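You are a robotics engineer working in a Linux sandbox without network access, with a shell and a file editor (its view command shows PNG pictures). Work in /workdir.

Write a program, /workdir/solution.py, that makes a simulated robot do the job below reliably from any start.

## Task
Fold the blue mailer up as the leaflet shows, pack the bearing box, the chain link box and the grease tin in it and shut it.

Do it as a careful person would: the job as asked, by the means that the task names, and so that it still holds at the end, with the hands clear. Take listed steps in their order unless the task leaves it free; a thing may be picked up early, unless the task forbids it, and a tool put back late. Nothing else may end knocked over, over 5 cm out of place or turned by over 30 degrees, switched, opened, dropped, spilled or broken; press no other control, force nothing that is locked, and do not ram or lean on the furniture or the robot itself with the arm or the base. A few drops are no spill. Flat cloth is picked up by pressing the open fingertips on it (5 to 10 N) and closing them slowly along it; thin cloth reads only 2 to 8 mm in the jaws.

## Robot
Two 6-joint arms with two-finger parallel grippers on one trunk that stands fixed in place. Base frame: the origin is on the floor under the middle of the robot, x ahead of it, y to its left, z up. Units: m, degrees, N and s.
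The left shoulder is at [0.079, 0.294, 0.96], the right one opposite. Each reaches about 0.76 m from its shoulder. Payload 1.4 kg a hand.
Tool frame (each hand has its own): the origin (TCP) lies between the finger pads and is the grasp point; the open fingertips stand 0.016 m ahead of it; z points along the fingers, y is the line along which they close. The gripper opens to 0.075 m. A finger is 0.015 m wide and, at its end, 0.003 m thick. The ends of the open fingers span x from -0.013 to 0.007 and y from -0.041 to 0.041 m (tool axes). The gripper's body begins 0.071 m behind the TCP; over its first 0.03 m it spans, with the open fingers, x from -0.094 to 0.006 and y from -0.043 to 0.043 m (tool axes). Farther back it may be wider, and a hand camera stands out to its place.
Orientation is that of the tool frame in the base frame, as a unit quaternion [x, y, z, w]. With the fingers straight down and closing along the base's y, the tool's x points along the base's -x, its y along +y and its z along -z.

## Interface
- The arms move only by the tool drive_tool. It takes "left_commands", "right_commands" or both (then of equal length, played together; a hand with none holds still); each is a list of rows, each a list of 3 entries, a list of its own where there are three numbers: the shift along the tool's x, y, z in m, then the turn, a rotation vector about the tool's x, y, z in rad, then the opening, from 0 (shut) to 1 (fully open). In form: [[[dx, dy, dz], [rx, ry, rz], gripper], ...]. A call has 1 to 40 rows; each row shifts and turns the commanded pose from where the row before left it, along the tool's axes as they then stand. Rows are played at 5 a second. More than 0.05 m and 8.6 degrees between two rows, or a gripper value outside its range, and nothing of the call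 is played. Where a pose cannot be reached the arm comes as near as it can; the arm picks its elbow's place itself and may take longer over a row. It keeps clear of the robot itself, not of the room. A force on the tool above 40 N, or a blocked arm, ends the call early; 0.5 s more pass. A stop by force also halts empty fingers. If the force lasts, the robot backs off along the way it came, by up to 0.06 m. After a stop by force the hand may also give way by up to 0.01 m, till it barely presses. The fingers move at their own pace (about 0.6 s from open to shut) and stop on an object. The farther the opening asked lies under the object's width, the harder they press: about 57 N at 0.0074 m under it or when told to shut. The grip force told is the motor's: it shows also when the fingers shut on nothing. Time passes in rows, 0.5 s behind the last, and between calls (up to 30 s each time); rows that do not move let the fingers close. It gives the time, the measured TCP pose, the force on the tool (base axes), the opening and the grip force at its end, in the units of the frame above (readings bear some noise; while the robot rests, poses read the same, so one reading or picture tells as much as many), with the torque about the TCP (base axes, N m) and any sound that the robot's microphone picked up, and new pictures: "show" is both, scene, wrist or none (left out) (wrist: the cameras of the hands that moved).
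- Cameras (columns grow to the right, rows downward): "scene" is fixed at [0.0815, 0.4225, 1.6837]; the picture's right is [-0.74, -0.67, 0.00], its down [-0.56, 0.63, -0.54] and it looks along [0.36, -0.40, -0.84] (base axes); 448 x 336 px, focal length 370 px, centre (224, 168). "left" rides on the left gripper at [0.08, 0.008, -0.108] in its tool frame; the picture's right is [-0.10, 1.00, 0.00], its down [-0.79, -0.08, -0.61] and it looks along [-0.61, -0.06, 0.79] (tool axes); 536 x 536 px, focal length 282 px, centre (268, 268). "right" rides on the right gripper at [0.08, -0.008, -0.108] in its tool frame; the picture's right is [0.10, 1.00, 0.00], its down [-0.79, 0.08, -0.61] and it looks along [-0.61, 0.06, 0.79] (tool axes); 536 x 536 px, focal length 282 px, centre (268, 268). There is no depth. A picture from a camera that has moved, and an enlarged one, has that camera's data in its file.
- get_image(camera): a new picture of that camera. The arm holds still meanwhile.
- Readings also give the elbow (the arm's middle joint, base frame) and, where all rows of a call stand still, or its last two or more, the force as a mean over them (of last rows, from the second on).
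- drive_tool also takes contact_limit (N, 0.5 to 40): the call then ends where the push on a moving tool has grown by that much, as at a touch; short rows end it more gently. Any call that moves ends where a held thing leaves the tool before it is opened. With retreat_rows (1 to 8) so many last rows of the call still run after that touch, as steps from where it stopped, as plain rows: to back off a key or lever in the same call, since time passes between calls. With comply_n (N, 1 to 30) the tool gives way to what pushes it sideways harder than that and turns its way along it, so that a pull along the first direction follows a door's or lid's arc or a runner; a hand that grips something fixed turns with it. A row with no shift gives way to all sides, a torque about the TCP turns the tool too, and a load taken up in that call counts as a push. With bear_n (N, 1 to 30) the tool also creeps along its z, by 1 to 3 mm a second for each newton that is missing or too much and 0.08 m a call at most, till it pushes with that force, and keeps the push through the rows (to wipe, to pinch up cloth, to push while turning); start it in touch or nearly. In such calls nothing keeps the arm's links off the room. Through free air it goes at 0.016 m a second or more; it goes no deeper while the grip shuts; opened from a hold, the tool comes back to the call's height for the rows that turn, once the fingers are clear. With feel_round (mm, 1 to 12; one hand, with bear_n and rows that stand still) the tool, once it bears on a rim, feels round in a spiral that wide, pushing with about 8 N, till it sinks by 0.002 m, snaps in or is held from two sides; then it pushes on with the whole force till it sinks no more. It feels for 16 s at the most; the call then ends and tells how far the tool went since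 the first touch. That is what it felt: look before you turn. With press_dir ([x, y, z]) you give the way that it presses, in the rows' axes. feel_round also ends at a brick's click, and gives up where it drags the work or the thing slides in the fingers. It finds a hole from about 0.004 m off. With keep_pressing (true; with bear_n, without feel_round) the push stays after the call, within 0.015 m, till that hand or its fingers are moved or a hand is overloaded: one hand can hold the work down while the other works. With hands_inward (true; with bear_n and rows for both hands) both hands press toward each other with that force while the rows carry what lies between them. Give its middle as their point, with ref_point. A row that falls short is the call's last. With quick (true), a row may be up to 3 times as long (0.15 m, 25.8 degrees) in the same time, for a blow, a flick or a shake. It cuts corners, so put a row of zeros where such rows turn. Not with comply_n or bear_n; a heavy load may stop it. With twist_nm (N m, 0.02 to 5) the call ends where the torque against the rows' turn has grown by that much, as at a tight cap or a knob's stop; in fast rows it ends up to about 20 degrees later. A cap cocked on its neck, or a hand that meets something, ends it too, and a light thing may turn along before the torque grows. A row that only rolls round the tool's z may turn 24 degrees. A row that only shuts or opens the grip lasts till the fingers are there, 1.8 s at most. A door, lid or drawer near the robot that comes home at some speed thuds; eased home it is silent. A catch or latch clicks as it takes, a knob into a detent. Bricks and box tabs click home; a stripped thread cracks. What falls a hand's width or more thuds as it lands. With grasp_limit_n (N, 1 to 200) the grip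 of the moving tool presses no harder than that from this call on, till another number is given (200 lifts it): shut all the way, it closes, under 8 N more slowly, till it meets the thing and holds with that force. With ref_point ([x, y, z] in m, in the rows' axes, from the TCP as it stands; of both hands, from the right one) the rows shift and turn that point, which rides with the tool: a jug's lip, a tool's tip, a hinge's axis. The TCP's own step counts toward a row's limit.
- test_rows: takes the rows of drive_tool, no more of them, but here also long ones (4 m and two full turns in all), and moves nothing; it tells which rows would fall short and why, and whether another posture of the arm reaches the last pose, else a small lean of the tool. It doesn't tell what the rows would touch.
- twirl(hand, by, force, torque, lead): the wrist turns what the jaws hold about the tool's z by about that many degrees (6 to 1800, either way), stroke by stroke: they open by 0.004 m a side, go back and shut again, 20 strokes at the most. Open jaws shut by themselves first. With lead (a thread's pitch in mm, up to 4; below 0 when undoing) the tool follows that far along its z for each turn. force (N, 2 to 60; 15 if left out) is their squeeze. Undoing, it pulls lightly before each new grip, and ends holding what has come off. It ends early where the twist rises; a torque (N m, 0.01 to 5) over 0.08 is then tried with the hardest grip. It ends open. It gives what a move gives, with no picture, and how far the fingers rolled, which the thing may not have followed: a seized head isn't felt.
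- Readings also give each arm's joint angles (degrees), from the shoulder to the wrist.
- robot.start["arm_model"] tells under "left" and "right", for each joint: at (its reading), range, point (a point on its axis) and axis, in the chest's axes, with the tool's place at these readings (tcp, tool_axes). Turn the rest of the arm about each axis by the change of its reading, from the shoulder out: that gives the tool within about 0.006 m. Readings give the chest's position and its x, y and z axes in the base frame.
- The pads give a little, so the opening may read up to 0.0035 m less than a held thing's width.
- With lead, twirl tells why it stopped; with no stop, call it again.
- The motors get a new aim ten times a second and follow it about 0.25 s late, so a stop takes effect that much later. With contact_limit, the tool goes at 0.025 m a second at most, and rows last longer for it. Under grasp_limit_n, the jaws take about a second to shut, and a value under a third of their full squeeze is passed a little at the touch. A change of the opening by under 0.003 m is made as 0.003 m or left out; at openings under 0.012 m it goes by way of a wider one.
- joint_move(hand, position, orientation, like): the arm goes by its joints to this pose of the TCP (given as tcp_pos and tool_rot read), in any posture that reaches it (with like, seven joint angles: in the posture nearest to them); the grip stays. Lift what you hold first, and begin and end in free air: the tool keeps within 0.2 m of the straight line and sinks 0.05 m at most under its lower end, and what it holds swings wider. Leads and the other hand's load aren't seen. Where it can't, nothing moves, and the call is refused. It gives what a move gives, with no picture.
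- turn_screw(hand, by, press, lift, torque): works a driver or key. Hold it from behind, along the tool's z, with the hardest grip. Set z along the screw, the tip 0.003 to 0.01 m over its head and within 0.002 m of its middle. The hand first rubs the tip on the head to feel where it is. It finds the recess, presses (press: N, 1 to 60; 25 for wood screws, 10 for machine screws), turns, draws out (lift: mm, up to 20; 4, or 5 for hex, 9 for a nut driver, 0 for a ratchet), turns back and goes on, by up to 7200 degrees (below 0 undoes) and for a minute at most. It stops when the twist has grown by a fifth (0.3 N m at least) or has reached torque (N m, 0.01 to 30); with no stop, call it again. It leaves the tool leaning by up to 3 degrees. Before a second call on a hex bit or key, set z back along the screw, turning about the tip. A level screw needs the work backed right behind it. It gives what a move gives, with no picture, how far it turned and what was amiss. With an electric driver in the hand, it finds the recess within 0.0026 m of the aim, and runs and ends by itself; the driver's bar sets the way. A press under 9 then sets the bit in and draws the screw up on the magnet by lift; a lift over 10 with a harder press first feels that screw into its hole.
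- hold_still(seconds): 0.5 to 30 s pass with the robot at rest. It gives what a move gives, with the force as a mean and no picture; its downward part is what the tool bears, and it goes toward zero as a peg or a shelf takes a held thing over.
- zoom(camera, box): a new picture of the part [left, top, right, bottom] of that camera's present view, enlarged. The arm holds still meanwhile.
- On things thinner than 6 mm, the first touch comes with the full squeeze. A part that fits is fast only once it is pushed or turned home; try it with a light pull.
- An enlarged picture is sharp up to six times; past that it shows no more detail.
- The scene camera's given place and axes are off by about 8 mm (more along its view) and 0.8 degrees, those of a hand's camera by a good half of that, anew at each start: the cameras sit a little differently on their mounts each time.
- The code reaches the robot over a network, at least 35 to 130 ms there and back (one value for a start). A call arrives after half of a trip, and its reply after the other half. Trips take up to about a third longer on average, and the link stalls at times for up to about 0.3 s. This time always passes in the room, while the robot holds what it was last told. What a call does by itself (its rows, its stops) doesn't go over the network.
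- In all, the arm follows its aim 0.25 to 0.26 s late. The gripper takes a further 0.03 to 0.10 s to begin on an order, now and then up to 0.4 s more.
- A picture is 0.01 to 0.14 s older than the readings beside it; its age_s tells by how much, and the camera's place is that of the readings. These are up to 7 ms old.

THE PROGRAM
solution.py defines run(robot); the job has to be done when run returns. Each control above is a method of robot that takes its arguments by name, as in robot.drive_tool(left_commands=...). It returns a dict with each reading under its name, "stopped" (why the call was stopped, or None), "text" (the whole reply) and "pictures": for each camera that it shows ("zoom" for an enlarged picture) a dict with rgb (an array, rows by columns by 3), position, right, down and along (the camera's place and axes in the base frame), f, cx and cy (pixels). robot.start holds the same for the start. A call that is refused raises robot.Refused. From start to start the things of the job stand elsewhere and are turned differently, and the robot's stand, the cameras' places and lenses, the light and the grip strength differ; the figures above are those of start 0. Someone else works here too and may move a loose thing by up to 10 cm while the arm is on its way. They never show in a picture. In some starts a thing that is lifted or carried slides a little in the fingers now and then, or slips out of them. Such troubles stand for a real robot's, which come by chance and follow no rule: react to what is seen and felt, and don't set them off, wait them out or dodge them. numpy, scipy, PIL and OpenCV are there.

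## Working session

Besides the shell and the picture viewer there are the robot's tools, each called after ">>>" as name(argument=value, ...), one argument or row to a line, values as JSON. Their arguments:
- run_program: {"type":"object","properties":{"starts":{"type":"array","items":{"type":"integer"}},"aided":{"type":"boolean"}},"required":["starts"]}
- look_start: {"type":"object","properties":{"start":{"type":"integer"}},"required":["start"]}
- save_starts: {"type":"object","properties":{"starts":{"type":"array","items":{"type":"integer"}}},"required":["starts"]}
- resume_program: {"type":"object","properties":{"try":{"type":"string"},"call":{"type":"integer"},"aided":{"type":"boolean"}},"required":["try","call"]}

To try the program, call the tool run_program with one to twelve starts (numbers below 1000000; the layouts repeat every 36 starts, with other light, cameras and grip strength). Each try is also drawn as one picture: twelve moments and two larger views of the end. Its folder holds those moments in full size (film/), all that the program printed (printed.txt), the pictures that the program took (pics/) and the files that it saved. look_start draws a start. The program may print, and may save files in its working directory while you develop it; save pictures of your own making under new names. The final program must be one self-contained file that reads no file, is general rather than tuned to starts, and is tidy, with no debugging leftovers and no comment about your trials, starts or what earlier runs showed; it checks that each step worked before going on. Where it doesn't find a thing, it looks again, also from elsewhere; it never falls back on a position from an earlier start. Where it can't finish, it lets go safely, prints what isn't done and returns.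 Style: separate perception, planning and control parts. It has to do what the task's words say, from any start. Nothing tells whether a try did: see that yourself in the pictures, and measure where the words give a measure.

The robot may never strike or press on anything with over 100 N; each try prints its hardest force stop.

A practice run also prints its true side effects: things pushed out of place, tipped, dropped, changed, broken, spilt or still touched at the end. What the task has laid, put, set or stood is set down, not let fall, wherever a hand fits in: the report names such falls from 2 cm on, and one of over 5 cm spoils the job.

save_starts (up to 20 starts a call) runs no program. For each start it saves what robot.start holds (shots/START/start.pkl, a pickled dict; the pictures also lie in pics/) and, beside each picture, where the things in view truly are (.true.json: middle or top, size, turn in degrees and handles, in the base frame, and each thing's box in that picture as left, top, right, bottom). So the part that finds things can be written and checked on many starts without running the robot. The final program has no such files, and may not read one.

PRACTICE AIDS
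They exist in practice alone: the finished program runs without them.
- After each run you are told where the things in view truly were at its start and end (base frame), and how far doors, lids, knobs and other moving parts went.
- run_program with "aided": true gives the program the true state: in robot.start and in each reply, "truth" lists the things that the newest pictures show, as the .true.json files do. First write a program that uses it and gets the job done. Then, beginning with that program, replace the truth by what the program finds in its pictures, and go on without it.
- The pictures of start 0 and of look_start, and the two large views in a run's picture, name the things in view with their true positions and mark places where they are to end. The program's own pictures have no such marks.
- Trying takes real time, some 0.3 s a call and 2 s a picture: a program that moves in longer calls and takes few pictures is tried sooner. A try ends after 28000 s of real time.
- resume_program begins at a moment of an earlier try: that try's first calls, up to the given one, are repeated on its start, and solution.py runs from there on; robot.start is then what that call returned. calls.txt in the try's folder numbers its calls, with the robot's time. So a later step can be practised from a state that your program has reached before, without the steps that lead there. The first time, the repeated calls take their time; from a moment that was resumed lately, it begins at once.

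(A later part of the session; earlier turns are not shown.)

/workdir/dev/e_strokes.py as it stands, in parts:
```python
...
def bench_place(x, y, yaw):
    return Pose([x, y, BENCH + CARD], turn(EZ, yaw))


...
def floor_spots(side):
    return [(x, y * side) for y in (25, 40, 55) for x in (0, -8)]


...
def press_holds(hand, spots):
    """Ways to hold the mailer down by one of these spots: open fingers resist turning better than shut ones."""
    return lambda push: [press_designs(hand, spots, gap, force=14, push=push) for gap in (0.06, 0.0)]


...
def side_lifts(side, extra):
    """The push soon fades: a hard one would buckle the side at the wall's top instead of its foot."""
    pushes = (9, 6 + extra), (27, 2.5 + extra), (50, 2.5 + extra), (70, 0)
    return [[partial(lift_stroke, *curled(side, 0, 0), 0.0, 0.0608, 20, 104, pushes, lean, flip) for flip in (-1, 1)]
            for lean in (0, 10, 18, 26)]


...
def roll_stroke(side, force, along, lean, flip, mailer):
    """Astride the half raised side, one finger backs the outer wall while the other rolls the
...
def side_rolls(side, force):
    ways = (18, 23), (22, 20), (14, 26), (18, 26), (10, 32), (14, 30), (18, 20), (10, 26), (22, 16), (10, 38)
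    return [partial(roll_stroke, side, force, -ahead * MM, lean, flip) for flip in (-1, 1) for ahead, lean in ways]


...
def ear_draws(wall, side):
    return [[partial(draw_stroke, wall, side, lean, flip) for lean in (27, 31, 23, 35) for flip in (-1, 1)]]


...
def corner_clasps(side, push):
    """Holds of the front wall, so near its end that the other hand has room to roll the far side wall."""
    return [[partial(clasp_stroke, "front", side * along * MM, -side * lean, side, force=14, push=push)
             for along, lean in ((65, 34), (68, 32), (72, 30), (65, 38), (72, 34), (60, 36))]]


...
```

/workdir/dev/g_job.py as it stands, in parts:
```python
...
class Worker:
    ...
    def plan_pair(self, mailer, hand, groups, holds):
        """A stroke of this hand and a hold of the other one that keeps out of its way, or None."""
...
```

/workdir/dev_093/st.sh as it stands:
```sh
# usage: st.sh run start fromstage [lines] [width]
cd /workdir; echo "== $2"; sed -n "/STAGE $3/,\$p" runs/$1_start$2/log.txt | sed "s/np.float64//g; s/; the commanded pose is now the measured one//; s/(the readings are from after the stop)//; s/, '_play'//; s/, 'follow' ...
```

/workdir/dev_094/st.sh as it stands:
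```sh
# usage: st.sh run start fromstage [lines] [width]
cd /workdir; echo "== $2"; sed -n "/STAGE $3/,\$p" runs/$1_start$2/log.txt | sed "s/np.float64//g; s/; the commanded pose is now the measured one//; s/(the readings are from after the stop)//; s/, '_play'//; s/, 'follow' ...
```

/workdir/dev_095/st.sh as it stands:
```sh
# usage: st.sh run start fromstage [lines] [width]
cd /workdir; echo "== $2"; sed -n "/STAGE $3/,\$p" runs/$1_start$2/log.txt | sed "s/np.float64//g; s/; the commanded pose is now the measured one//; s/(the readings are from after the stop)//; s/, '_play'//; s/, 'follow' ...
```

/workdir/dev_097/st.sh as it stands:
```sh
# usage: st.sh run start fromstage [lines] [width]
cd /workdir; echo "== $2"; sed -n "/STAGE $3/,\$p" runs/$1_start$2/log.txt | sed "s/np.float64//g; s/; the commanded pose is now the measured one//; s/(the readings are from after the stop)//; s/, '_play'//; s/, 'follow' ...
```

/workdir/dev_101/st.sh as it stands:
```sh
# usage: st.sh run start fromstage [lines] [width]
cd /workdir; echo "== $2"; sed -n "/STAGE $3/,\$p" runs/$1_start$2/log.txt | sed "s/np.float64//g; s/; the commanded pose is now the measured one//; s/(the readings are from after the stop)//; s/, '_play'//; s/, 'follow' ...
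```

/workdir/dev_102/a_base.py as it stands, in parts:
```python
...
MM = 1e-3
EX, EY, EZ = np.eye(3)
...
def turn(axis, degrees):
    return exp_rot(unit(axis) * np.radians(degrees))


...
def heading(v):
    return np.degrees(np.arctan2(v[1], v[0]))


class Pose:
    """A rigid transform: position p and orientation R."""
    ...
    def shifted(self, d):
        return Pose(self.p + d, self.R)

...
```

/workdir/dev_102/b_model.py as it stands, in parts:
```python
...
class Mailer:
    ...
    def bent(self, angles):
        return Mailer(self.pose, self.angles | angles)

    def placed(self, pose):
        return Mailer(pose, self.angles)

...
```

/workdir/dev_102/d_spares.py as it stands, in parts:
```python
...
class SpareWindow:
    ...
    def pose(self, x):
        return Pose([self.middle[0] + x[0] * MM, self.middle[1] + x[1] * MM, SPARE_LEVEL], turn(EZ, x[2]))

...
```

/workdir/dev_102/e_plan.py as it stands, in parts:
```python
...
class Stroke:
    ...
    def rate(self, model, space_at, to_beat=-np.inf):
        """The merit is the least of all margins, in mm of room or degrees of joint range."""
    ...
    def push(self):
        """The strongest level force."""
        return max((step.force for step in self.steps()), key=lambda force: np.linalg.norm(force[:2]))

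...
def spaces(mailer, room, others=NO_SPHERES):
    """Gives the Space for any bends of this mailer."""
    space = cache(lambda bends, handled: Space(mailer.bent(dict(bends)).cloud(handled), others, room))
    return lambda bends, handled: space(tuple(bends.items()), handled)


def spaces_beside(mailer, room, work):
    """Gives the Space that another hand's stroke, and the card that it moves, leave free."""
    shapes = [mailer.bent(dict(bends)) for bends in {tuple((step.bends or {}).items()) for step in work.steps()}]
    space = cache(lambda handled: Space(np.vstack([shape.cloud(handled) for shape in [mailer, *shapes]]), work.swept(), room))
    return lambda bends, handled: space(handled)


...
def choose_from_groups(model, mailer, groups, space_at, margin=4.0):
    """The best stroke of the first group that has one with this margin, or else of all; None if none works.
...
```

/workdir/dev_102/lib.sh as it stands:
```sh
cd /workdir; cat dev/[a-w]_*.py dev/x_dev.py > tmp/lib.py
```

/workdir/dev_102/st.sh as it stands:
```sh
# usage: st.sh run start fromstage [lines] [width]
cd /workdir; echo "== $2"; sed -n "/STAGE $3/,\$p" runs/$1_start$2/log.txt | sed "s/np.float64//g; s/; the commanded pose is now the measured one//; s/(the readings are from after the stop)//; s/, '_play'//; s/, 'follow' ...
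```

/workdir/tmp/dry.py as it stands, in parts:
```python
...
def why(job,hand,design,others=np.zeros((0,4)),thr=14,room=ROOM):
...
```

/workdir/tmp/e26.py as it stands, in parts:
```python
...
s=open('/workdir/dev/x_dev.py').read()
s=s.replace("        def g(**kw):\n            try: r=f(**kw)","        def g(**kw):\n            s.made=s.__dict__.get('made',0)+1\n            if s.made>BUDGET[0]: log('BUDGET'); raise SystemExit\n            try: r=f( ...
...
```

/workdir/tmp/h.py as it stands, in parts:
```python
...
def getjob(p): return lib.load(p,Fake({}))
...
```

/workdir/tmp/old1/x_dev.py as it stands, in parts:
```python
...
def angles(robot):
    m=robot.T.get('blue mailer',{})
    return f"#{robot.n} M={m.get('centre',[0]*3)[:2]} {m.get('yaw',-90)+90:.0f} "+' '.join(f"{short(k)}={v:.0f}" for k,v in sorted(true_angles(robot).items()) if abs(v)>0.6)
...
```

```bash
cd /workdir; python3 tmp/rl.py s10 101 | cut -c1-120; cat tmp/dry.py | head -70; sed -n '/^class Stroke/,$p' dev/e_plan.py
```

```text
start90 
    18/20/-1 m11 sw 80/10 lo 100/45 pi 90/77/93 ir 76/95 f88 b88 dz6 F29 lv 52/55/56 
    18/20/-1 m5 sw 64/60 lo 76/72 pi 90/70/110 ir 74/106 f87 b88 dz7 F36 lv 90/76/103 ** SEAT 87/94
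start91 
    22/20/-1 m12 sw 83/9 lo 100/43 pi 90/79/89 ir 79/90 f88 b88 dz6 F31 lv 52/55/53 
    18/20/-1 m12 sw 64/58 lo 78/70 pi 90/73/107 ** ir 82/99 f89 b88 dz0 F27 lv 90/82/98
start93 
    22/20/-1 m13 sw 83/9 lo 99/46 pi 90/74/106 ** ir 84/97 f89 b88 dz-1 F25 lv 90/83/96
start94 
    22/20/-1 m14 sw 80/9 lo 100/43 pi 90/82/85 ir 82/86 f88 b88 dz6 F30 lv 52/54/51 
    18/20/-1 m12 sw 65/57 lo 79/69 pi 90/73/107 ** ir 85/96 f89 b88 dz-5 F23 lv 90/84/95
start95 
    18/23/-1 m17 sw 85/9 lo 99/43 pi 90/73/107 ** ir 81/100 f88 b88 dz-7 F16 lv 90/81/99
start96 
    22/20/-1 m16 sw 83/10 lo 100/45 pi 90/72/108 ** ir 80/100 f89 b88 dz-6 F17 lv 90/80/99
start97 
    22/20/-1 m15 sw 83/9 lo 100/46 pi 90/74/106 ** ir 81/100 f89 b88 dz-5 F19 lv 90/81/98
start98 
    18/20/-1 m12 sw 80/9 lo 100/43 pi 90/78/91 ir 72/102 f88 b88 dz-2 F18 lv 90/69/109 SEAT 70/108 
    18/20/-1 m9 sw 70/107 lo 69/79 pi 90/69/111 ** ir 83/97 f89 b88 dz-7 F20 lv 90/82/97
start99 
    18/23/-1 m12 sw 89/9 lo 100/48 pi 90/71/109 ** ir 81/99 f89 b88 dz-7 F20 lv 90/81/98
start101 
    18/20/-1 m12 sw 86/9 lo 100/47 pi 90/72/108 ** ir 81/99 f89 b88 dz-6 F20 lv 90/81/98
from h import *
def _call(body,control,**k):
    body.robot.n+=1
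    if control=='drive_tool': body.robot.t+=.2*len(k.get('left_commands') or k['right_commands'])+.6
    for a in body.arms.values():
        a.q=a.aim.copy()
        c=lib.body_clearance(a.chain,a.command,a.gap)
        if c<-.002: lib.log('BODY',a.hand,round(c,3))
    return dict(stopped=None,text='')
def make_dry():
    Body._call=_call; Body.settle=lambda *a,**k:None; Arm.learn_lag=lambda *a:None; Arm.pose=Arm.goal
    def observe(job,*a,**k):
        job.rivals=[]; A=job.mailer.angles; r=job.chance.uniform
        b={n:r(76,80) for n in ('front','back') if A['ear_'+n+'_left']>58 and 83<A[n]!=87 and not job.locked and A['outer_right']<20}
        b|={n:r(40,47) for n in ('outer_left','outer_right') if A[n]==44}|{n:r(4,7) for n in ('inner_left','inner_right') if 3.5<A[n]<3.9}
        job.mailer=job.mailer.bent(b)
    Worker.observe=observe; Worker.glance=lambda *a,**k:None; Body.look=lambda b,h:h; lib.save=lambda *a:None
    for n in ('drag','slide'):
        @around(Worker,n)
        def _(plain,job,strokes,goal): plain(job,strokes,goal); r=job.chance.uniform(-1,1,3); job.mailer=job.mailer.placed(Pose(job.mailer.pose.p+[.004*r[0],.004*r[1],0],turn(EZ,1.5*r[2])@job.mailer.pose.R))
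    Job.holds=lambda job,s:True; Job.TRIES=1
    lib.find_spare=lambda v,s:lib.JOB[0].true[s]
    @around(Job,'roll_side')
    def _(plain,job,side,f): plain(job,side,f); job.body.clicks=2
    @around(Job,'lay_in')
    def _(plain,job,stroke):
        r=plain(job,stroke); s=stroke.design.args[0]; job.true[s]=job.mailer.pose@Pose(s.slot,turn(EZ,stroke.design.args[-1])); return r
REAL=np.r_[np.radians([.15,.2,.4,2.2,1.4,1.8,.15,.15,.1]),.005,.003,.003,np.zeros(18)]
def fresh(k,seed=0,jitter=0,scale=.8):
    st,T=start_of(k); job=Job(Fake(st)); rng=np.random.default_rng(1000*k+seed)
    for a in job.arms.values(): a.model.errors=ArmModel.PRIOR+REAL*np.clip(rng.normal(size=30),-2,2); a.aim=a.q=a.command=PARKED[a.hand].copy()
    m=T['blue mailer']; d=rng.uniform(-1,1,2)*jitter
    job.mailer=Mailer(bench_place(m['centre'][0]+d[0],m['centre'][1]+d[1],m['yaw']+90))
    job.true={s:Pose([*T[s.name]['centre'][:2],SPARE_LEVEL],turn(EZ,T[s.name]['yaw'])) for s in SPARES if s.name in T}
    from edges import EDGE; job.bench=Room(EDGE[k]); job.left_to_do.pop(0); return job
def why(job,hand,design,others=np.zeros((0,4)),thr=14,room=ROOM):
    model=job.arms[hand].model; s=design(job.mailer); q=None; gap=0; bends={}; out=[]
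    for part,steps in s.parts.items():
      for k,st in enumerate(steps):
        if not st.fits: out.append(f'{part}{k}:unfit')
        q2=find_posture(model,st.pose,q)
        if q2 is None:
            qq,miss=model.solve(st.pose,q if q is not None else np.r_[0,.6,1.5,1,1.5,0]); out.append(f'{part}{k}:IK{np.degrees(qq).round().astype(int).tolist()}'); q=qq; continue
        q=q2; gap=gap if st.gap is None else st.gap; bends=st.bends or bends
        S=arm_spheres(model,q,gap); B=job.mailer.bent(bends); n=len(HAND_SPHERES)
        best=min(((cKDTree(B.panels[nm]@p.cloud).query(S[FINGER_END:,:3])[0]-.0015-S[FINGER_END:,3]).min(),nm,int((cKDTree(B.panels[nm]@p.cloud).query(S[FINGER_END:,:3])[0]-S[FINGER_END:,3]).argmin())+FINGER_END) for nm,p in PANELS.items() if nm not in s.handled)
        nm=lambda i:str((HAND_SPHERES[i,:3]*1e3).round().astype(int).tolist()).replace(' ','') if i<n else f'link{i-n}'
        rc=room.clearance(S); rc[:FINGER_END]=3*rc[:FINGER_END]+.012
        lim=np.degrees(np.minimum(q-model.chain.limits[:,0],model.chain.limits[:,1]-q)); lim[2]=(np.degrees(q[2])-22)/1.5
        oc=sphere_distances(S,others)-Space.ARM_MARGIN
        c=[(best[0]*1e3+6,best[1]+nm(best[2])),(rc.min()*1e3+6,'room'+nm(rc.argmin())),(lim.min(),f'j{lim.argmin()}'),(body_clearance(model.chain,q+model.chain.lead(q,st.force),gap)*1e3,'body'),(oc.min()*1e3+6,'arm'+nm(oc.argmin()))]
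        out+=[f'{part}{k}:{w}={v:.0f}' for v,w in c if v<thr]
    seen=set(); out=[o for o in out if not (o.split(':')[1] in seen or seen.add(o.split(':')[1]))]
    print(show_args(design),'|',' '.join(out))
def upto(k,stage,seed=0,quiet=True):
    import os
    f=f'/workdir/tmp/st/{k}_{seed}_{stage}.pkl'
    if os.path.exists(f):
        job=pickle.load(open(f,'rb')); job.body.robot=Counted(Fake({})); job.left_to_do=job.steps()[stage:]; lib.JOB[:]=[job]
        for d in ('spares','tray','true'): setattr(job,d,{[s for s in SPARES if s.name==x.name][0]:v for x,v in getattr(job,d).items()})
        return job
    job=fresh(k,seed); lib.log=(lambda *a:None) if quiet else print; lib.STOP_AT[0]=stage
    try: job.work()
    except SystemExit: pass
    lib.log=print; lib.STOP_AT[0]=99
    r,l=job.body.robot,job.left_to_do; job.body.robot=job.left_to_do=None; os.makedirs('/workdir/tmp/st',exist_ok=True); pickle.dump(job,open(f,'wb')); job.body.robot,job.left_to_do=r,l
    return job
class Stroke:
    """Steps for one hand, in named parts, checked for reach and room; it may touch the handled panels."""

    def __init__(self, handled=(), **parts):
        self.handled, self.parts, self.grips, self.clasps, self.design = handled, parts, {}, False, None
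        self.postures, self.spheres, self.merit = [], [], -np.inf

    def steps(self):
        return [step for part in self.parts.values() for step in part]

    def rate(self, model, space_at, to_beat=-np.inf):
        """The merit is the least of all margins, in mm of room or degrees of joint range."""
        q, gap, bends, merit = None, 0.0, {}, np.inf
        for step in self.steps():
            gap, bends = gap if step.gap is None else step.gap, step.bends or bends
            space = space_at(bends, self.handled)
            q = find_posture(model, step.pose, q) if step.fits and step.foot > space.room.front else None
            if q is None:
                return
            spheres = arm_spheres(model, q, gap)
            room = space.clearance(spheres, touching=True, berth=step.berth)
            self.postures.append(q)
            self.spheres.append(spheres)
            command = q + model.chain.lead(q, step.force)
            if step.force.any():
                self.spheres.append(arm_spheres(model, command, gap))
                room = min(room, space.arm_clearance(self.spheres[-1]))
            merit = min(merit, room / MM + 6, body_clearance(model.chain, command, gap) / MM,
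                        joint_margin(model, q), (np.degrees(q[2]) - 22) / 1.5)
            if merit <= to_beat:
                return
        self.merit = merit

    def push(self):
        """The strongest level force."""
        return max((step.force for step in self.steps()), key=lambda force: np.linalg.norm(force[:2]))

    def swept(self):
        """Spheres round all the room that the arm takes on its way."""
        spheres = np.vstack(self.spheres)
        return spheres[np.unique(np.round(spheres / 0.004), axis=0, return_index=True)[1]]


def spaces(mailer, room, others=NO_SPHERES):
    """Gives the Space for any bends of this mailer."""
    space = cache(lambda bends, handled: Space(mailer.bent(dict(bends)).cloud(handled), others, room))
    return lambda bends, handled: space(tuple(bends.items()), handled)


def spaces_beside(mailer, room, work):
    """Gives the Space that another hand's stroke, and the card that it moves, leave free."""
    shapes = [mailer.bent(dict(bends)) for bends in {tuple((step.bends or {}).items()) for step in work.steps()}]
    space = cache(lambda handled: Space(np.vstack([shape.cloud(handled) for shape in [mailer, *shapes]]), work.swept(), room))
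    return lambda bends, handled: space(handled)


def drawn_up(design, mailer):
    """A design makes a stroke for a mailer; the stroke keeps its design."""
    stroke = design(mailer)
    stroke.design = design
    return stroke


def choose_stroke(model, mailer, designs, space_at, enough=12.0):
    """Of these ways to do a thing, the first with enough margin, or else the one with the most; None if none works."""
    best = None
    for design in designs:
        stroke = drawn_up(design, mailer)
        stroke.rate(model, space_at, best.merit if best else 0.0)
        if stroke.merit > (best.merit if best else 0.0):
            best = stroke
            if best.merit >= enough:
                break
    return best


def choose_from_groups(model, mailer, groups, space_at, margin=4.0):
    """The best stroke of the first group that has one with this margin, or else of all; None if none works.

    A group is a list of designs, or a function that makes one."""
    strokes = []
    for group in groups:
        stroke = choose_stroke(model, mailer, group(model, mailer, space_at) if callable(group) else group, space_at)
        if stroke and stroke.merit > margin:
            return stroke
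        strokes += [stroke] if stroke else []
    return max(strokes, key=lambda stroke: stroke.merit, default=None)
```

```bash
cd /workdir; grep -n "give" dev/e_strokes.py dev/g_llid.py | cut -c1-160; grep -n BUDGET dev/x_dev.py | cut -c1-120; sh dev/lib.sh; cat tmp/h.py | head -20; cat tmp/p3.py | head
```

```text
dev/e_strokes.py:451:def push_stroke(name, along, radius, top, lever, early, first, last, mailer, give=0.0):
dev/e_strokes.py:457:    give: how far the panel that bears the flap yields to a first push; the hand keeps ahead by as much."""
dev/e_strokes.py:461:    give *= np.interp(now, (10, 70), (1, 0))
dev/e_strokes.py:475:            step.pose = step.pose.shifted(np.interp(angle, (now, min(now + 20, 100), 105, 150), (0, give, give, 0)) * swing.up)
dev/g_llid.py:5:        """Pushed back by its wing, the right arm swerves toward the crease; so it has to allow for the lid's give."""
dev/g_llid.py:6:        wing, hand, give = sided("wing", side), HANDS[side < 0], 0.01 * (side < 0)
dev/g_llid.py:9:            groups = [partial(steered_designs, partial(push_stroke, wing, side * along, radius, 168, 0.028, early, give=give))
8:BUDGET=[1000]
19:            if s.made>BUDGET[0]: log('BUDGET'); raise SystemExit
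import sys,pickle,types,json,glob,time
sys.path.insert(0,'/workdir/tmp')
import lib
from lib import *
np.set_printoptions(precision=4, suppress=True, linewidth=200)
sys.modules['<run_path>']=lib
lib._reg=lambda:None
lib.log=print
lib.dump=lambda *a,**k:None
class Fake:
    Refused=KeyError
    def __init__(s,start): s.start=start
def getjob(p): return lib.load(p,Fake({}))
def start_of(k):
    st=pickle.load(open(f'/workdir/shots/{k}/start.pkl','rb'))
    T={}
    for f in glob.glob(f'/workdir/shots/{k}/pics/*.true.json'): T|={t['name']:t for t in json.load(open(f))['things']}
    return st,T
def loadsee(f):
    V,p,R,A,T,*more=pickle.load(open(f,'rb'))
from dry import *
lib.log=print
job,n=pickle.load(open(f'/workdir/runs/097_start82/s11.pkl','rb'))
job.body.robot=Counted(Fake({})); lib.JOB[:]=[job]
job.mailer=job.mailer.bent({}).placed(bench_place(.365,.131,3))
names={s.name[:2]:s for s in SPARES}; print(list(names), job.bench.front)
P={'ch':(.429,-.154),'be':(.398,-.221),'gr':(.459,-.089)}
job.spares={names[k]:Pose([*P[k],SPARE_LEVEL],turn(EZ,160)) for k in P}; job.tray={s:p.p for s,p in job.spares.items()}
sp=names['be']; room=job.room(without=[sp,names['ch']])
for q in (180,):
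```

```bash
cd /workdir/tmp; cat > p4.py <<'E'
from dry import *
lib.log=print
for st in (89,90,101,94):
    job=getjob(f'101_start{st}/s09'); job.mailer=job.mailer.bent({'back':86}); M=job.mailer
    print('==',st,M.pose.p.round(3),round(heading(M.pose.R[:,0])),{k:round(v) for k,v in M.angles.items() if abs(v)>2},'front',round(job.bench.front,3), job.arms['right'].chain.points[0].round(3))
    for a,l in ((18,26),(14,30),(10,32),(10,38))[:4 if st==89 else 2]:
        why(job,'right',partial(roll_stroke,-1,20,-a*MM,l,-1),thr=13)
E
python3 p4.py | cut -c1-330
```

```text
== 89 [0.375 0.238 0.743] -4 {'front': 74, 'back': 86, 'ear_back_left': 87, 'ear_front_left': 92, 'outer_left': 39, 'inner_left': 2, 'ear_back_right': 90, 'ear_front_right': 91, 'outer_right': 38, 'inner_right': 6, 'wing_right': 31} front 0.272 [ 0.06  -0.3    0.919]
roll -1 20 -0.018 26 -1 | sweep9:wing_right[-43,-7,-33]=12 sweep12:wing_right[-77,0,-88]=11 sweep13:wing_right[-68,-10,-50]=8 sweep14:wing_right[-68,-10,-50]=4 lower0:wing_right[-68,-10,-50]=10 lower2:j2=11 pinch0:wing_right[-77,-28,-88]=10 iron4:wing_right[-77,-28,-88]=9
roll -1 20 -0.014 30 -1 | sweep8:wing_right[-43,-7,-33]=12 sweep9:wing_right[-43,-7,-33]=11 sweep10:wing_right[-43,-7,-33]=10 sweep12:wing_right[-77,0,-88]=13 sweep13:wing_right[-68,-10,-50]=9 sweep14:wing_right[-68,-10,-50]=5 lower0:wing_right[-68,-10,-50]=12 iron3:body=11 iron4:body=10 relax0:body=12
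roll -1 20 -0.01 32 -1 | sweep7:wing_right[-43,-7,-33]=12 sweep8:wing_right[-43,-7,-33]=10 sweep10:wing_right[-43,-7,-33]=8 sweep12:wing_right[-43,-7,-33]=13 sweep13:wing_right[-68,-10,-50]=8 sweep14:wing_right[-68,-10,-50]=4 lower0:wing_right[-68,-10,-50]=12 iron3:body=12 iron4:body=11 leave5:wing_right[-68,-10,-50]=13
roll -1 20 -0.01 38 -1 | sweep8:wing_right[-43,-7,-33]=13 sweep9:wing_right[-43,-7,-33]=12 sweep10:wing_right[-43,-7,-33]=8 sweep11:wing_right[-43,-7,-33]=9 sweep12:wing_right[-43,-7,-33]=11 iron1:body=12 iron2:body=3 iron3:body=2 iron4:front[-5,10,-50]=11
== 90 [0.378 0.238 0.743] -4 {'front': 76, 'back': 86, 'ear_back_left': 88, 'ear_front_left': 93, 'outer_left': 39, 'inner_left': 2, 'wing_left': -4, 'ear_back_right': 91, 'ear_front_right': 89, 'outer_right': 38, 'inner_right': 5} front 0.236 [ 0.06  -0.3    0.919]
roll -1 20 -0.018 26 -1 | lower2:j2=6 leave7:j2=7
roll -1 20 -0.014 30 -1 | sweep12:wing_right[-68,-10,-50]=13 lower2:j2=11 leave7:j2=12
== 101 [0.381 0.239 0.743] -4 {'front': 76, 'back': 86, 'ear_back_left': 88, 'ear_front_left': 90, 'outer_left': 39, 'inner_left': 4, 'wing_left': -3, 'ear_back_right': 91, 'ear_front_right': 91, 'outer_right': 38, 'inner_right': 5} front 0.296 [ 0.06  -0.3    0.919]
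roll -1 20 -0.018 26 -1 | lower2:j2=9 iron4:body=12
roll -1 20 -0.014 30 -1 | sweep12:wing_right[-68,-10,-50]=12 iron3:body=9 iron4:body=8
== 94 [0.38  0.237 0.743] -4 {'front': 76, 'back': 86, 'ear_back_left': 87, 'ear_front_left': 90, 'outer_left': 39, 'inner_left': 3, 'wing_left': -3, 'ear_back_right': 90, 'ear_front_right': 92, 'outer_right': 38, 'inner_right': 5} front 0.227 [ 0.06  -0.3    0.919]
roll -1 20 -0.018 26 -1 | iron4:body=12
roll -1 20 -0.014 30 -1 | iron2:body=10 iron3:body=9
```

```bash
cd /workdir; grep -n "wingR\|STAGE" runs/101_start89/log.txt | head -16 | cut -c1-170; echo; for d in runs/101_start* runs/097_start*; do echo -n "$(basename $d): "; awk '/STAGE s12/{exit} /STAGE/{s=$2} /^      #/ && /wing[RL]=/{for(i=1;i<=NF;i++) if($i ~ /^wing/) printf "%s:%s ", s, $i}' $d/log.txt; echo; done | cut -c1-200
```

```text
1:STAGE s00 find the blank #0 t0
4:STAGE s01 raise the back wall #40 t85
66:STAGE s02 raise the front wall #130 t321
112:STAGE s03 fold in the left back ear #193 t493
137:STAGE s04 fold in the left front ear #233 t623
144:STAGE s05 fold in the right front ear #242 t652
157:STAGE s06 fold in the right back ear #257 t704
174:      #294 back=70 ebR=167 wingR=63 M=[0.419, 0.247, 0.744] -25 t2
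175:      #295 ebR=90 wingR=32 M=[0.419, 0.247, 0.742] -25 t0
176:  see#297 [0.41  0.245] -25 s0.98/290 back=76(70) ebR=90 wingR=30 
177:  see#297 [0.41  0.245] -25 s0.91/270 back=76(70) ebR=-25(90) wingR=30 ['ebR']
178:  see#299 [0.41  0.245] -25 s0.96/500 back=76(70) ebR=90 wingR=31 
179:  see#299 [0.41  0.245] -25 s0.86/465 back=76(70) ebR=-21(90) wingR=31 ['ebR']
180:  see#299 [0.41  0.245] -25 s0.96/501 back=76(70) ebR=90 wingR=31 
181:STAGE s07 raise the left side wall #299 t811
200:STAGE s08 raise the right side wall #327 t880

101_start101: 
101_start88: 
101_start89: s06:wingR=63 s06:wingR=32 s09:wingR=110 s09:wingR=62 s09:wingR=35 s09:wingR=38 
101_start90: 
101_start91: 
101_start93: 
101_start94: 
101_start95: 
101_start96: 
101_start97: 
101_start98: 
101_start99: 
097_start72: 
097_start73: 
097_start75: s01:wingR=-10 s01:wingR=0 
097_start76: s01:wingR=-10 s01:wingR=1 
097_start77: 
097_start79: 
097_start80: 
097_start81: 
097_start82: s10:wingL=4 s10:wingL=10 
097_start83: 
097_start84: 
097_start86: 
```

```bash
cd /workdir; sh dev/st.sh 101 89 s06 22 170; for d in runs/101_start* runs/097_start*; do echo -n "$(basename $d): "; awk '/STAGE s06/{f=1} /STAGE s07/{exit} f&&/plan R push/{l=$0} f&&/^      #.*ebR=1[0-9][0-9]/{print substr(l,27,90), $2, $3, $4}' $d/log.txt | head -1; echo; done | grep -v '^$' | cut -c1-150
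```

```text
== 89
STAGE s06 fold in the right back ear #257 t704
plan R push ear_back_right 0.012 0.044 166 0.03 0.004 z[-0.3 0.6 -0.7] z[ 0.6 0.5 -0.6] m8 
plan L press left [0  0.19 0 ] (0, 0, 0) m23 
drag [0.41  0.243] -26 press right [ 0  -0.185 0  ] (15, 0, 0) m29 press left [0  0.185 0  ] (15, -50, 90) m23
  see#262 [0.371 0.246] 3 s0.90/297 
      #265 M=[0.406, 0.25, 0.742] -20 t0
  see#267 [0.402 0.244] -21 s0.70/150 [floor]
      #268 M=[0.411, 0.249, 0.742] -23 t0
  see#270 [0.404 0.245] -23 s0.96/132 [floor]
drag [0.41  0.243] -26 press right [ 0  -0.185 0  ] (0, 0, 0) m14 press left [0  0.185 0  ] (0, 0, 0) m27
  see#276 [0.403 0.245] -23 s0.95/303 
      #279 M=[0.417, 0.248, 0.741] -25 t0
  see#281 [0.409 0.244] -25 s0.96/157 [floor]
plan R push ear_back_right 0.012 0.044 166 0.03 0.004 z[-0.2 0.4 -0.9] z[ 0.6 0.5 -0.6] m8 
plan L press left [0  0.19 0 ] (0, 0, 0) m25 
  see#285 [0.411 0.243] -25 s0.97/164 
  see#291 [0.407 0.245] -25 s0.97/109 
      #294 back=70 ebR=167 wingR=63 M=[0.419, 0.247, 0.744] -25 t2
      #295 ebR=90 wingR=32 M=[0.419, 0.247, 0.742] -25 t0
  see#297 [0.41  0.245] -25 s0.98/290 back=76(70) ebR=90 wingR=30 
  see#297 [0.41  0.245] -25 s0.91/270 back=76(70) ebR=-25(90) wingR=30 [ebR]
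  see#299 [0.41  0.245] -25 s0.96/500 back=76(70) ebR=90 wingR=31 
101_start101:  0.012 0.044 166 0.03 0.004 z[-0.1 0.8 -0.6] z[ 0.6 0.5 -0.6] m13  back=73 ebR=172 
101_start88: 
101_start89:  0.012 0.044 166 0.03 0.004 z[-0.2 0.4 -0.9] z[ 0.6 0.5 -0.6] m8  back=70 ebR=167 wingR=63
101_start90:  0.012 0.044 166 0.03 0.004 z[-0.1 0.8 -0.6] z[ 0.6 0.5 -0.6] m12  ebR=170  
101_start91:  0.012 0.044 166 0.03 0.004 z[-0.3 0.6 -0.7] z[ 0.6 0.5 -0.6] m8  ebR=172  
101_start93:  0.012 0.044 166 0.03 0.004 z[-0.1 0.8 -0.6] z[ 0.6 0.5 -0.6] m13  ebR=167  
101_start94:  0.012 0.044 166 0.03 0.004 z[-0.1 0.8 -0.6] z[ 0.6 0.5 -0.6] m13  ebR=170  
101_start95:  0.012 0.044 166 0.03 0.004 z[-0.1 0.8 -0.6] z[ 0.6 0.5 -0.6] m12  ebR=167  
101_start96:  0.012 0.044 166 0.03 0.004 z[-0.1 0.8 -0.6] z[ 0.6 0.5 -0.6] m13  ebR=168  
101_start97:  0.012 0.044 166 0.03 0.004 z[-0.1 0.8 -0.6] z[ 0.6 0.5 -0.6] m12  ebR=168  
101_start98:  0.012 0.044 166 0.03 0.004 z[-0.1 0.8 -0.6] z[ 0.6 0.5 -0.6] m12  ebR=167  
101_start99:  0.012 0.044 166 0.03 0.007 z[ 0  0.7 -0.7] z[ 0.6 0.5 -0.6] m14  ebR=168  
097_start72:  0.012 0.044 166 0.03 0.004 z[-0.1 0.8 -0.6] z[ 0.6 0.5 -0.6] m11  back=74 ebR=172 
097_start73:  0.012 0.044 166 0.03 0.004 z[-0.2 0.4 -0.9] z[ 0.6 0.5 -0.6] m8  back=72 ebR=172 
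097_start75:  0.012 0.044 166 0.03 0.004 z[-0.2 0.4 -0.9] z[ 0.6 0.5 -0.6] m8  ebR=165 M=[0.417, 0.242,
097_start76:  0.012 0.044 166 0.03 0.007 z[ 0  0.7 -0.7] z[ 0.6 0.5 -0.6] m14  back=74 ebR=170 
097_start77:  0.012 0.044 166 0.03 0.004 z[-0.1 0.8 -0.6] z[ 0.6 0.5 -0.6] m12  ebR=168  
097_start79:  0.012 0.044 166 0.03 0.004 z[-0.1 0.8 -0.6] z[ 0.6 0.5 -0.6] m12  ebR=169  
097_start80:  0.012 0.044 166 0.03 0.004 z[-0.2 0.4 -0.9] z[ 0.6 0.5 -0.6] m7  ebR=166  
097_start81:  0.012 0.044 166 0.03 0.004 z[-0.1 0.8 -0.6] z[ 0.6 0.5 -0.6] m12  back=72 ebR=168 
097_start82:  0.012 0.044 166 0.03 0.004 z[-0.2 0.4 -0.9] z[ 0.6 0.5 -0.6] m8  ebR=170  
097_start83:  0.012 0.044 166 0.03 0.004 z[-0.3 0.6 -0.7] z[ 0.6 0.5 -0.6] m5  back=74 ebR=170 
097_start84:  0.012 0.044 166 0.03 0.004 z[-0.2 0.4 -0.9] z[ 0.6 0.5 -0.6] m9  ebR=167 M=[0.41, 0.246,
097_start86:  0.012 0.044 166 0.03 0.004 z[-0.1 0.8 -0.6] z[ 0.6 0.5 -0.6] m13  ebR=172  
```

```bash
cd /workdir/tmp; cat > p4.py <<'E'
from dry import *
lib.log=lambda *a:None
job=getjob(f'101_start89/s09'); 
for wing in (31,0):
  M=job.mailer.bent({'back':86,'wing_right':wing})
  for pose in (M.pose,M.pose.shifted([.015,0,0]),M.pose.shifted([.015,0.015,0]),Pose(M.pose.p,turn(EZ,7)@M.pose.R),Pose(M.pose.p,turn(EZ,-7)@M.pose.R)):
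    out=[]
    for a,l in ((18,26),(14,30),(22,26),(22,30),(26,24),(26,28),(30,24)):
        m=M.placed(pose); s=roll_stroke(-1,20,-a*MM,l,-1,m); s.rate(job.arms['right'].model,spaces(m,job.bench))
        h=None
        if s.merit>0: h=choose_from_groups(job.arms['left'].model,m,corner_clasps(1,s.push()),spaces_beside(m,job.bench,s))
        out.append(f"{a}/{l}: {s.merit:.0f},{h.merit if h else -1:.0f}")
    print(wing,pose.p[:2].round(3),round(heading(pose.R[:,0])),' | '.join(out))
E
python3 p4.py | cut -c1-330
```

```text
31 [0.375 0.238] -4 18/26: 4,6 | 14/30: 5,6 | 22/26: 7,6 | 22/30: 2,6 | 26/24: 8,6 | 26/28: 2,6 | 30/24: 6,6
31 [0.39  0.238] -4 18/26: 4,7 | 14/30: 5,7 | 22/26: 7,7 | 22/30: 10,7 | 26/24: 3,7 | 26/28: 9,7 | 30/24: 5,7
31 [0.39  0.253] -4 18/26: -inf,-1 | 14/30: -inf,-1 | 22/26: -inf,-1 | 22/30: -inf,-1 | 26/24: -inf,-1 | 26/28: -inf,-1 | 30/24: -inf,-1
31 [0.375 0.238] 3 18/26: 4,9 | 14/30: 5,9 | 22/26: 7,9 | 22/30: 10,9 | 26/24: 8,9 | 26/28: 9,9 | 30/24: 10,9
31 [0.375 0.238] -11 18/26: 4,-1 | 14/30: 3,-1 | 22/26: 3,-1 | 22/30: -inf,-1 | 26/24: 3,-1 | 26/28: -inf,-1 | 30/24: -1,-1
0 [0.375 0.238] -4 18/26: 11,6 | 14/30: 10,6 | 22/26: 10,6 | 22/30: 2,6 | 26/24: 10,6 | 26/28: 2,6 | 30/24: 6,6
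0 [0.39  0.238] -4 18/26: 5,7 | 14/30: 11,7 | 22/26: 7,7 | 22/30: 10,7 | 26/24: 3,7 | 26/28: 9,7 | 30/24: 5,7
0 [0.39  0.253] -4 18/26: -inf,-1 | 14/30: -inf,-1 | 22/26: -inf,-1 | 22/30: -inf,-1 | 26/24: -inf,-1 | 26/28: -inf,-1 | 30/24: -inf,-1
0 [0.375 0.238] 3 18/26: 14,9 | 14/30: 13,9 | 22/26: 14,9 | 22/30: 10,9 | 26/24: 13,9 | 26/28: 9,9 | 30/24: 10,9
0 [0.375 0.238] -11 18/26: 4,-1 | 14/30: 3,-1 | 22/26: 3,-1 | 22/30: -inf,-1 | 26/24: 3,-1 | 26/28: -inf,-1 | 30/24: -1,-1
```

```bash
cd /workdir/tmp; cat > p5.py <<'E'
from dry import *
lib.log=lambda *a:None
import sys
st=int(sys.argv[1])
def pair(job,M,hand,groups,holds):
    for a in job.arms.values(): a.hold=None
    p=job.plan_pair(M,hand,groups,holds); return '%2.0f,%2.0f'%(p[0].merit,p[1].merit) if p else ' --  '
J={k:getjob(f'101_start{st}/s{k:02d}') for k in (7,8,9,10)}
for x,y,yaw in ((.374,.236,-4),(.374,.236,0),(.374,.236,3),(.384,.236,0),(.384,.23,3),(.374,.228,0)):
    P=bench_place(x,y,yaw); o=[]
    j=J[7]; M=j.mailer.placed(P); o.append('Llift '+pair(j,M,'left',side_lifts(1,0),press_holds('right',floor_spots(-1))))
    j=J[8]; M=j.mailer.placed(P); o.append('Rlift '+pair(j,M,'right',side_lifts(-1,0),press_holds('left',floor_spots(1))))
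    j=J[9]; M=j.mailer.placed(P); o.append('draw '+pair(j,M,'left',ear_draws('back',1),press_holds('right',floor_spots(-1))))
    o.append('Rroll '+pair(j,M.bent({'back':86}),'right',[side_rolls(-1,20)],partial(corner_clasps,1)))
    j=J[10]; M=j.mailer.placed(P); o.append('Lroll '+pair(j,M,'left',[side_rolls(1,20)],partial(side_clasps,-1,force=14)))
    print(st,x,y,yaw,' | '.join(o),flush=True)
E
(timeout 500 python3 p5.py 90 > a.txt & timeout 500 python3 p5.py 101 > b.txt; wait); cat a.txt b.txt
```

```text
90 0.374 0.236 -4 Llift 17,18 | Rlift 10,19 | draw 16,16 | Rroll 11, 4 | Lroll  8,12
90 0.374 0.236 0 Llift 17,19 | Rlift 11,17 | draw 16,14 | Rroll 13, 8 | Lroll  2,16
90 0.374 0.236 3 Llift 17,17 | Rlift 11,15 | draw 16,13 | Rroll 13,10 | Lroll  2,18
90 0.384 0.236 0 Llift 17,19 | Rlift 11,17 | draw 16,16 | Rroll 13, 8 | Lroll 11,16
90 0.384 0.23 3 Llift 17,16 | Rlift  8,15 | draw 16,15 | Rroll 13,10 | Lroll  6,20
90 0.374 0.228 0 Llift 17,19 | Rlift  5,16 | draw 16,15 | Rroll 14, 9 | Lroll  2,14
101 0.374 0.236 -4 Llift 17,18 | Rlift 10,19 | draw 16,16 | Rroll  9, 9 | Lroll  8,12
101 0.374 0.236 0 Llift 17,18 | Rlift  7,17 | draw 16,14 | Rroll 11,10 | Lroll  2,14
101 0.374 0.236 3 Llift 17,17 | Rlift 11,15 | draw 16,13 | Rroll 14,10 | Lroll  2,14
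101 0.384 0.236 0 Llift 17,18 | Rlift 11,17 | draw 16,16 | Rroll 12,10 | Lroll 11,16
101 0.384 0.23 3 Llift 17,16 | Rlift  8,14 | draw 16,15 | Rroll 14,10 | Lroll  7,15
101 0.374 0.228 0 Llift 17,18 | Rlift  8,16 | draw 16,15 | Rroll 13,10 | Lroll  2,17
```

```bash
cd /workdir; for s in s03 s04 s05 s06; do echo -n "$s: "; for d in runs/101_start* runs/097_start*; do awk -v S=$s '$1=="STAGE"{f=($2==S)} f&&/plan [LR] push/{l=$NF; if(l !~ /^m/) l=$(NF-1); e=$9} f&&/^      #.*e[bf][LR]=1[0-9][0-9]/{printf "%s/%s ", l, e*1000; exit}' $d/log.txt; done; echo; done; sed -n '/^class Space/,/^def find_route/p' dev/e_plan.py | head -60
```

```text
s03: m12/4 m15/4 m13/4 m13/4 m14/4 m12/4 m13/4 m12/4 m13/4 m12/4 m12/4 m15/4 m13/4 m14/4 m14/4 m16/4 m12/4 m21/4 m13/4 m12/4 m15/4 m12/4 m13/4 
s04: m14/4 m15/4 m14/4 m16/4 m15/4 m15/4 m15/4 m16/4 m14/4 m15/4 m15/4 m15/4 m15/4 m16/4 m16/4 m15/4 m14/4 m15/4 m12/4 m13/4 m15/4 m15/4 m13/4 
s05: m17/7 m14/4 m10/4 m15/4 m4/4 m13/7 m13/4 m12/4 m13/7 m12/4 m13/7 m16/4 m10/7 m13/7 m18/4 m12/7 m20/7 m13/7 m13/7 m6/4 m13/7 m6/4 m19/4 
s06: m13/4 m8/4 m12/4 m8/4 m13/4 m13/4 m12/4 m13/4 m12/4 m12/4 m14/7 m11/4 m8/4 m8/4 m14/7 m12/4 m12/4 m7/4 m12/4 m8/4 m5/4 m9/4 m13/4 
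class Space:
    """What an arm has to keep clear of: the room, card, and the other arm's spheres."""

    ARM_MARGIN = 0.018

    def __init__(self, cloud, other=NO_SPHERES, room=ROOM):
        self.tree, self.other, self.room = cKDTree(cloud), other, room

    def clearance(self, spheres, touching=False, berth=0.0):
        """The least distance to anything; when touching, the fingers' ends may meet card and bench."""
        card = self.tree.query(spheres[:, :3], distance_upper_bound=0.1)[0] - CARD / 2 - spheres[:, 3]
        room = self.room.clearance(spheres)
        if touching:
            card[:FINGER_END] = np.inf
            room[:FINGER_END] = 3 * room[:FINGER_END] + 0.012
        return min(card.min() - berth, room.min(), self.arm_clearance(spheres))

    def arm_clearance(self, spheres):
        return sphere_distances(spheres, self.other).min() - self.ARM_MARGIN


def find_posture(model, pose, near=None):
    """Joint angles for a true tool pose, or None."""
    bearing = np.radians(heading(pose.p - model.chain.points[0])) * np.sign(model.chain.axes[0, 2])
    seeds = [np.r_[bearing, np.radians([35, 90, 55, 90, roll])] for roll in (-60, 60)]
    for seed in seeds if near is None else [near]:
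        q, miss = model.solve(pose, seed)
        if miss < 5e-4 and body_clearance(model.chain, q, 0.03) > 0:
            return q
    return None


def posture_for(model, pose):
    q = find_posture(model, pose)
    if q is None:
        raise JobFailed(f"the arm cannot reach {np.round(pose.p, 3)}")
    return q


def joint_margin(model, q):
    """Degrees to the nearest joint limit."""
    return np.degrees(min((q - model.chain.limits[:, 0]).min(), (model.chain.limits[:, 1] - q).min()))


def find_route(model, start, goal, gap, space, load=np.zeros((0, 3)), margin=0.015):
```

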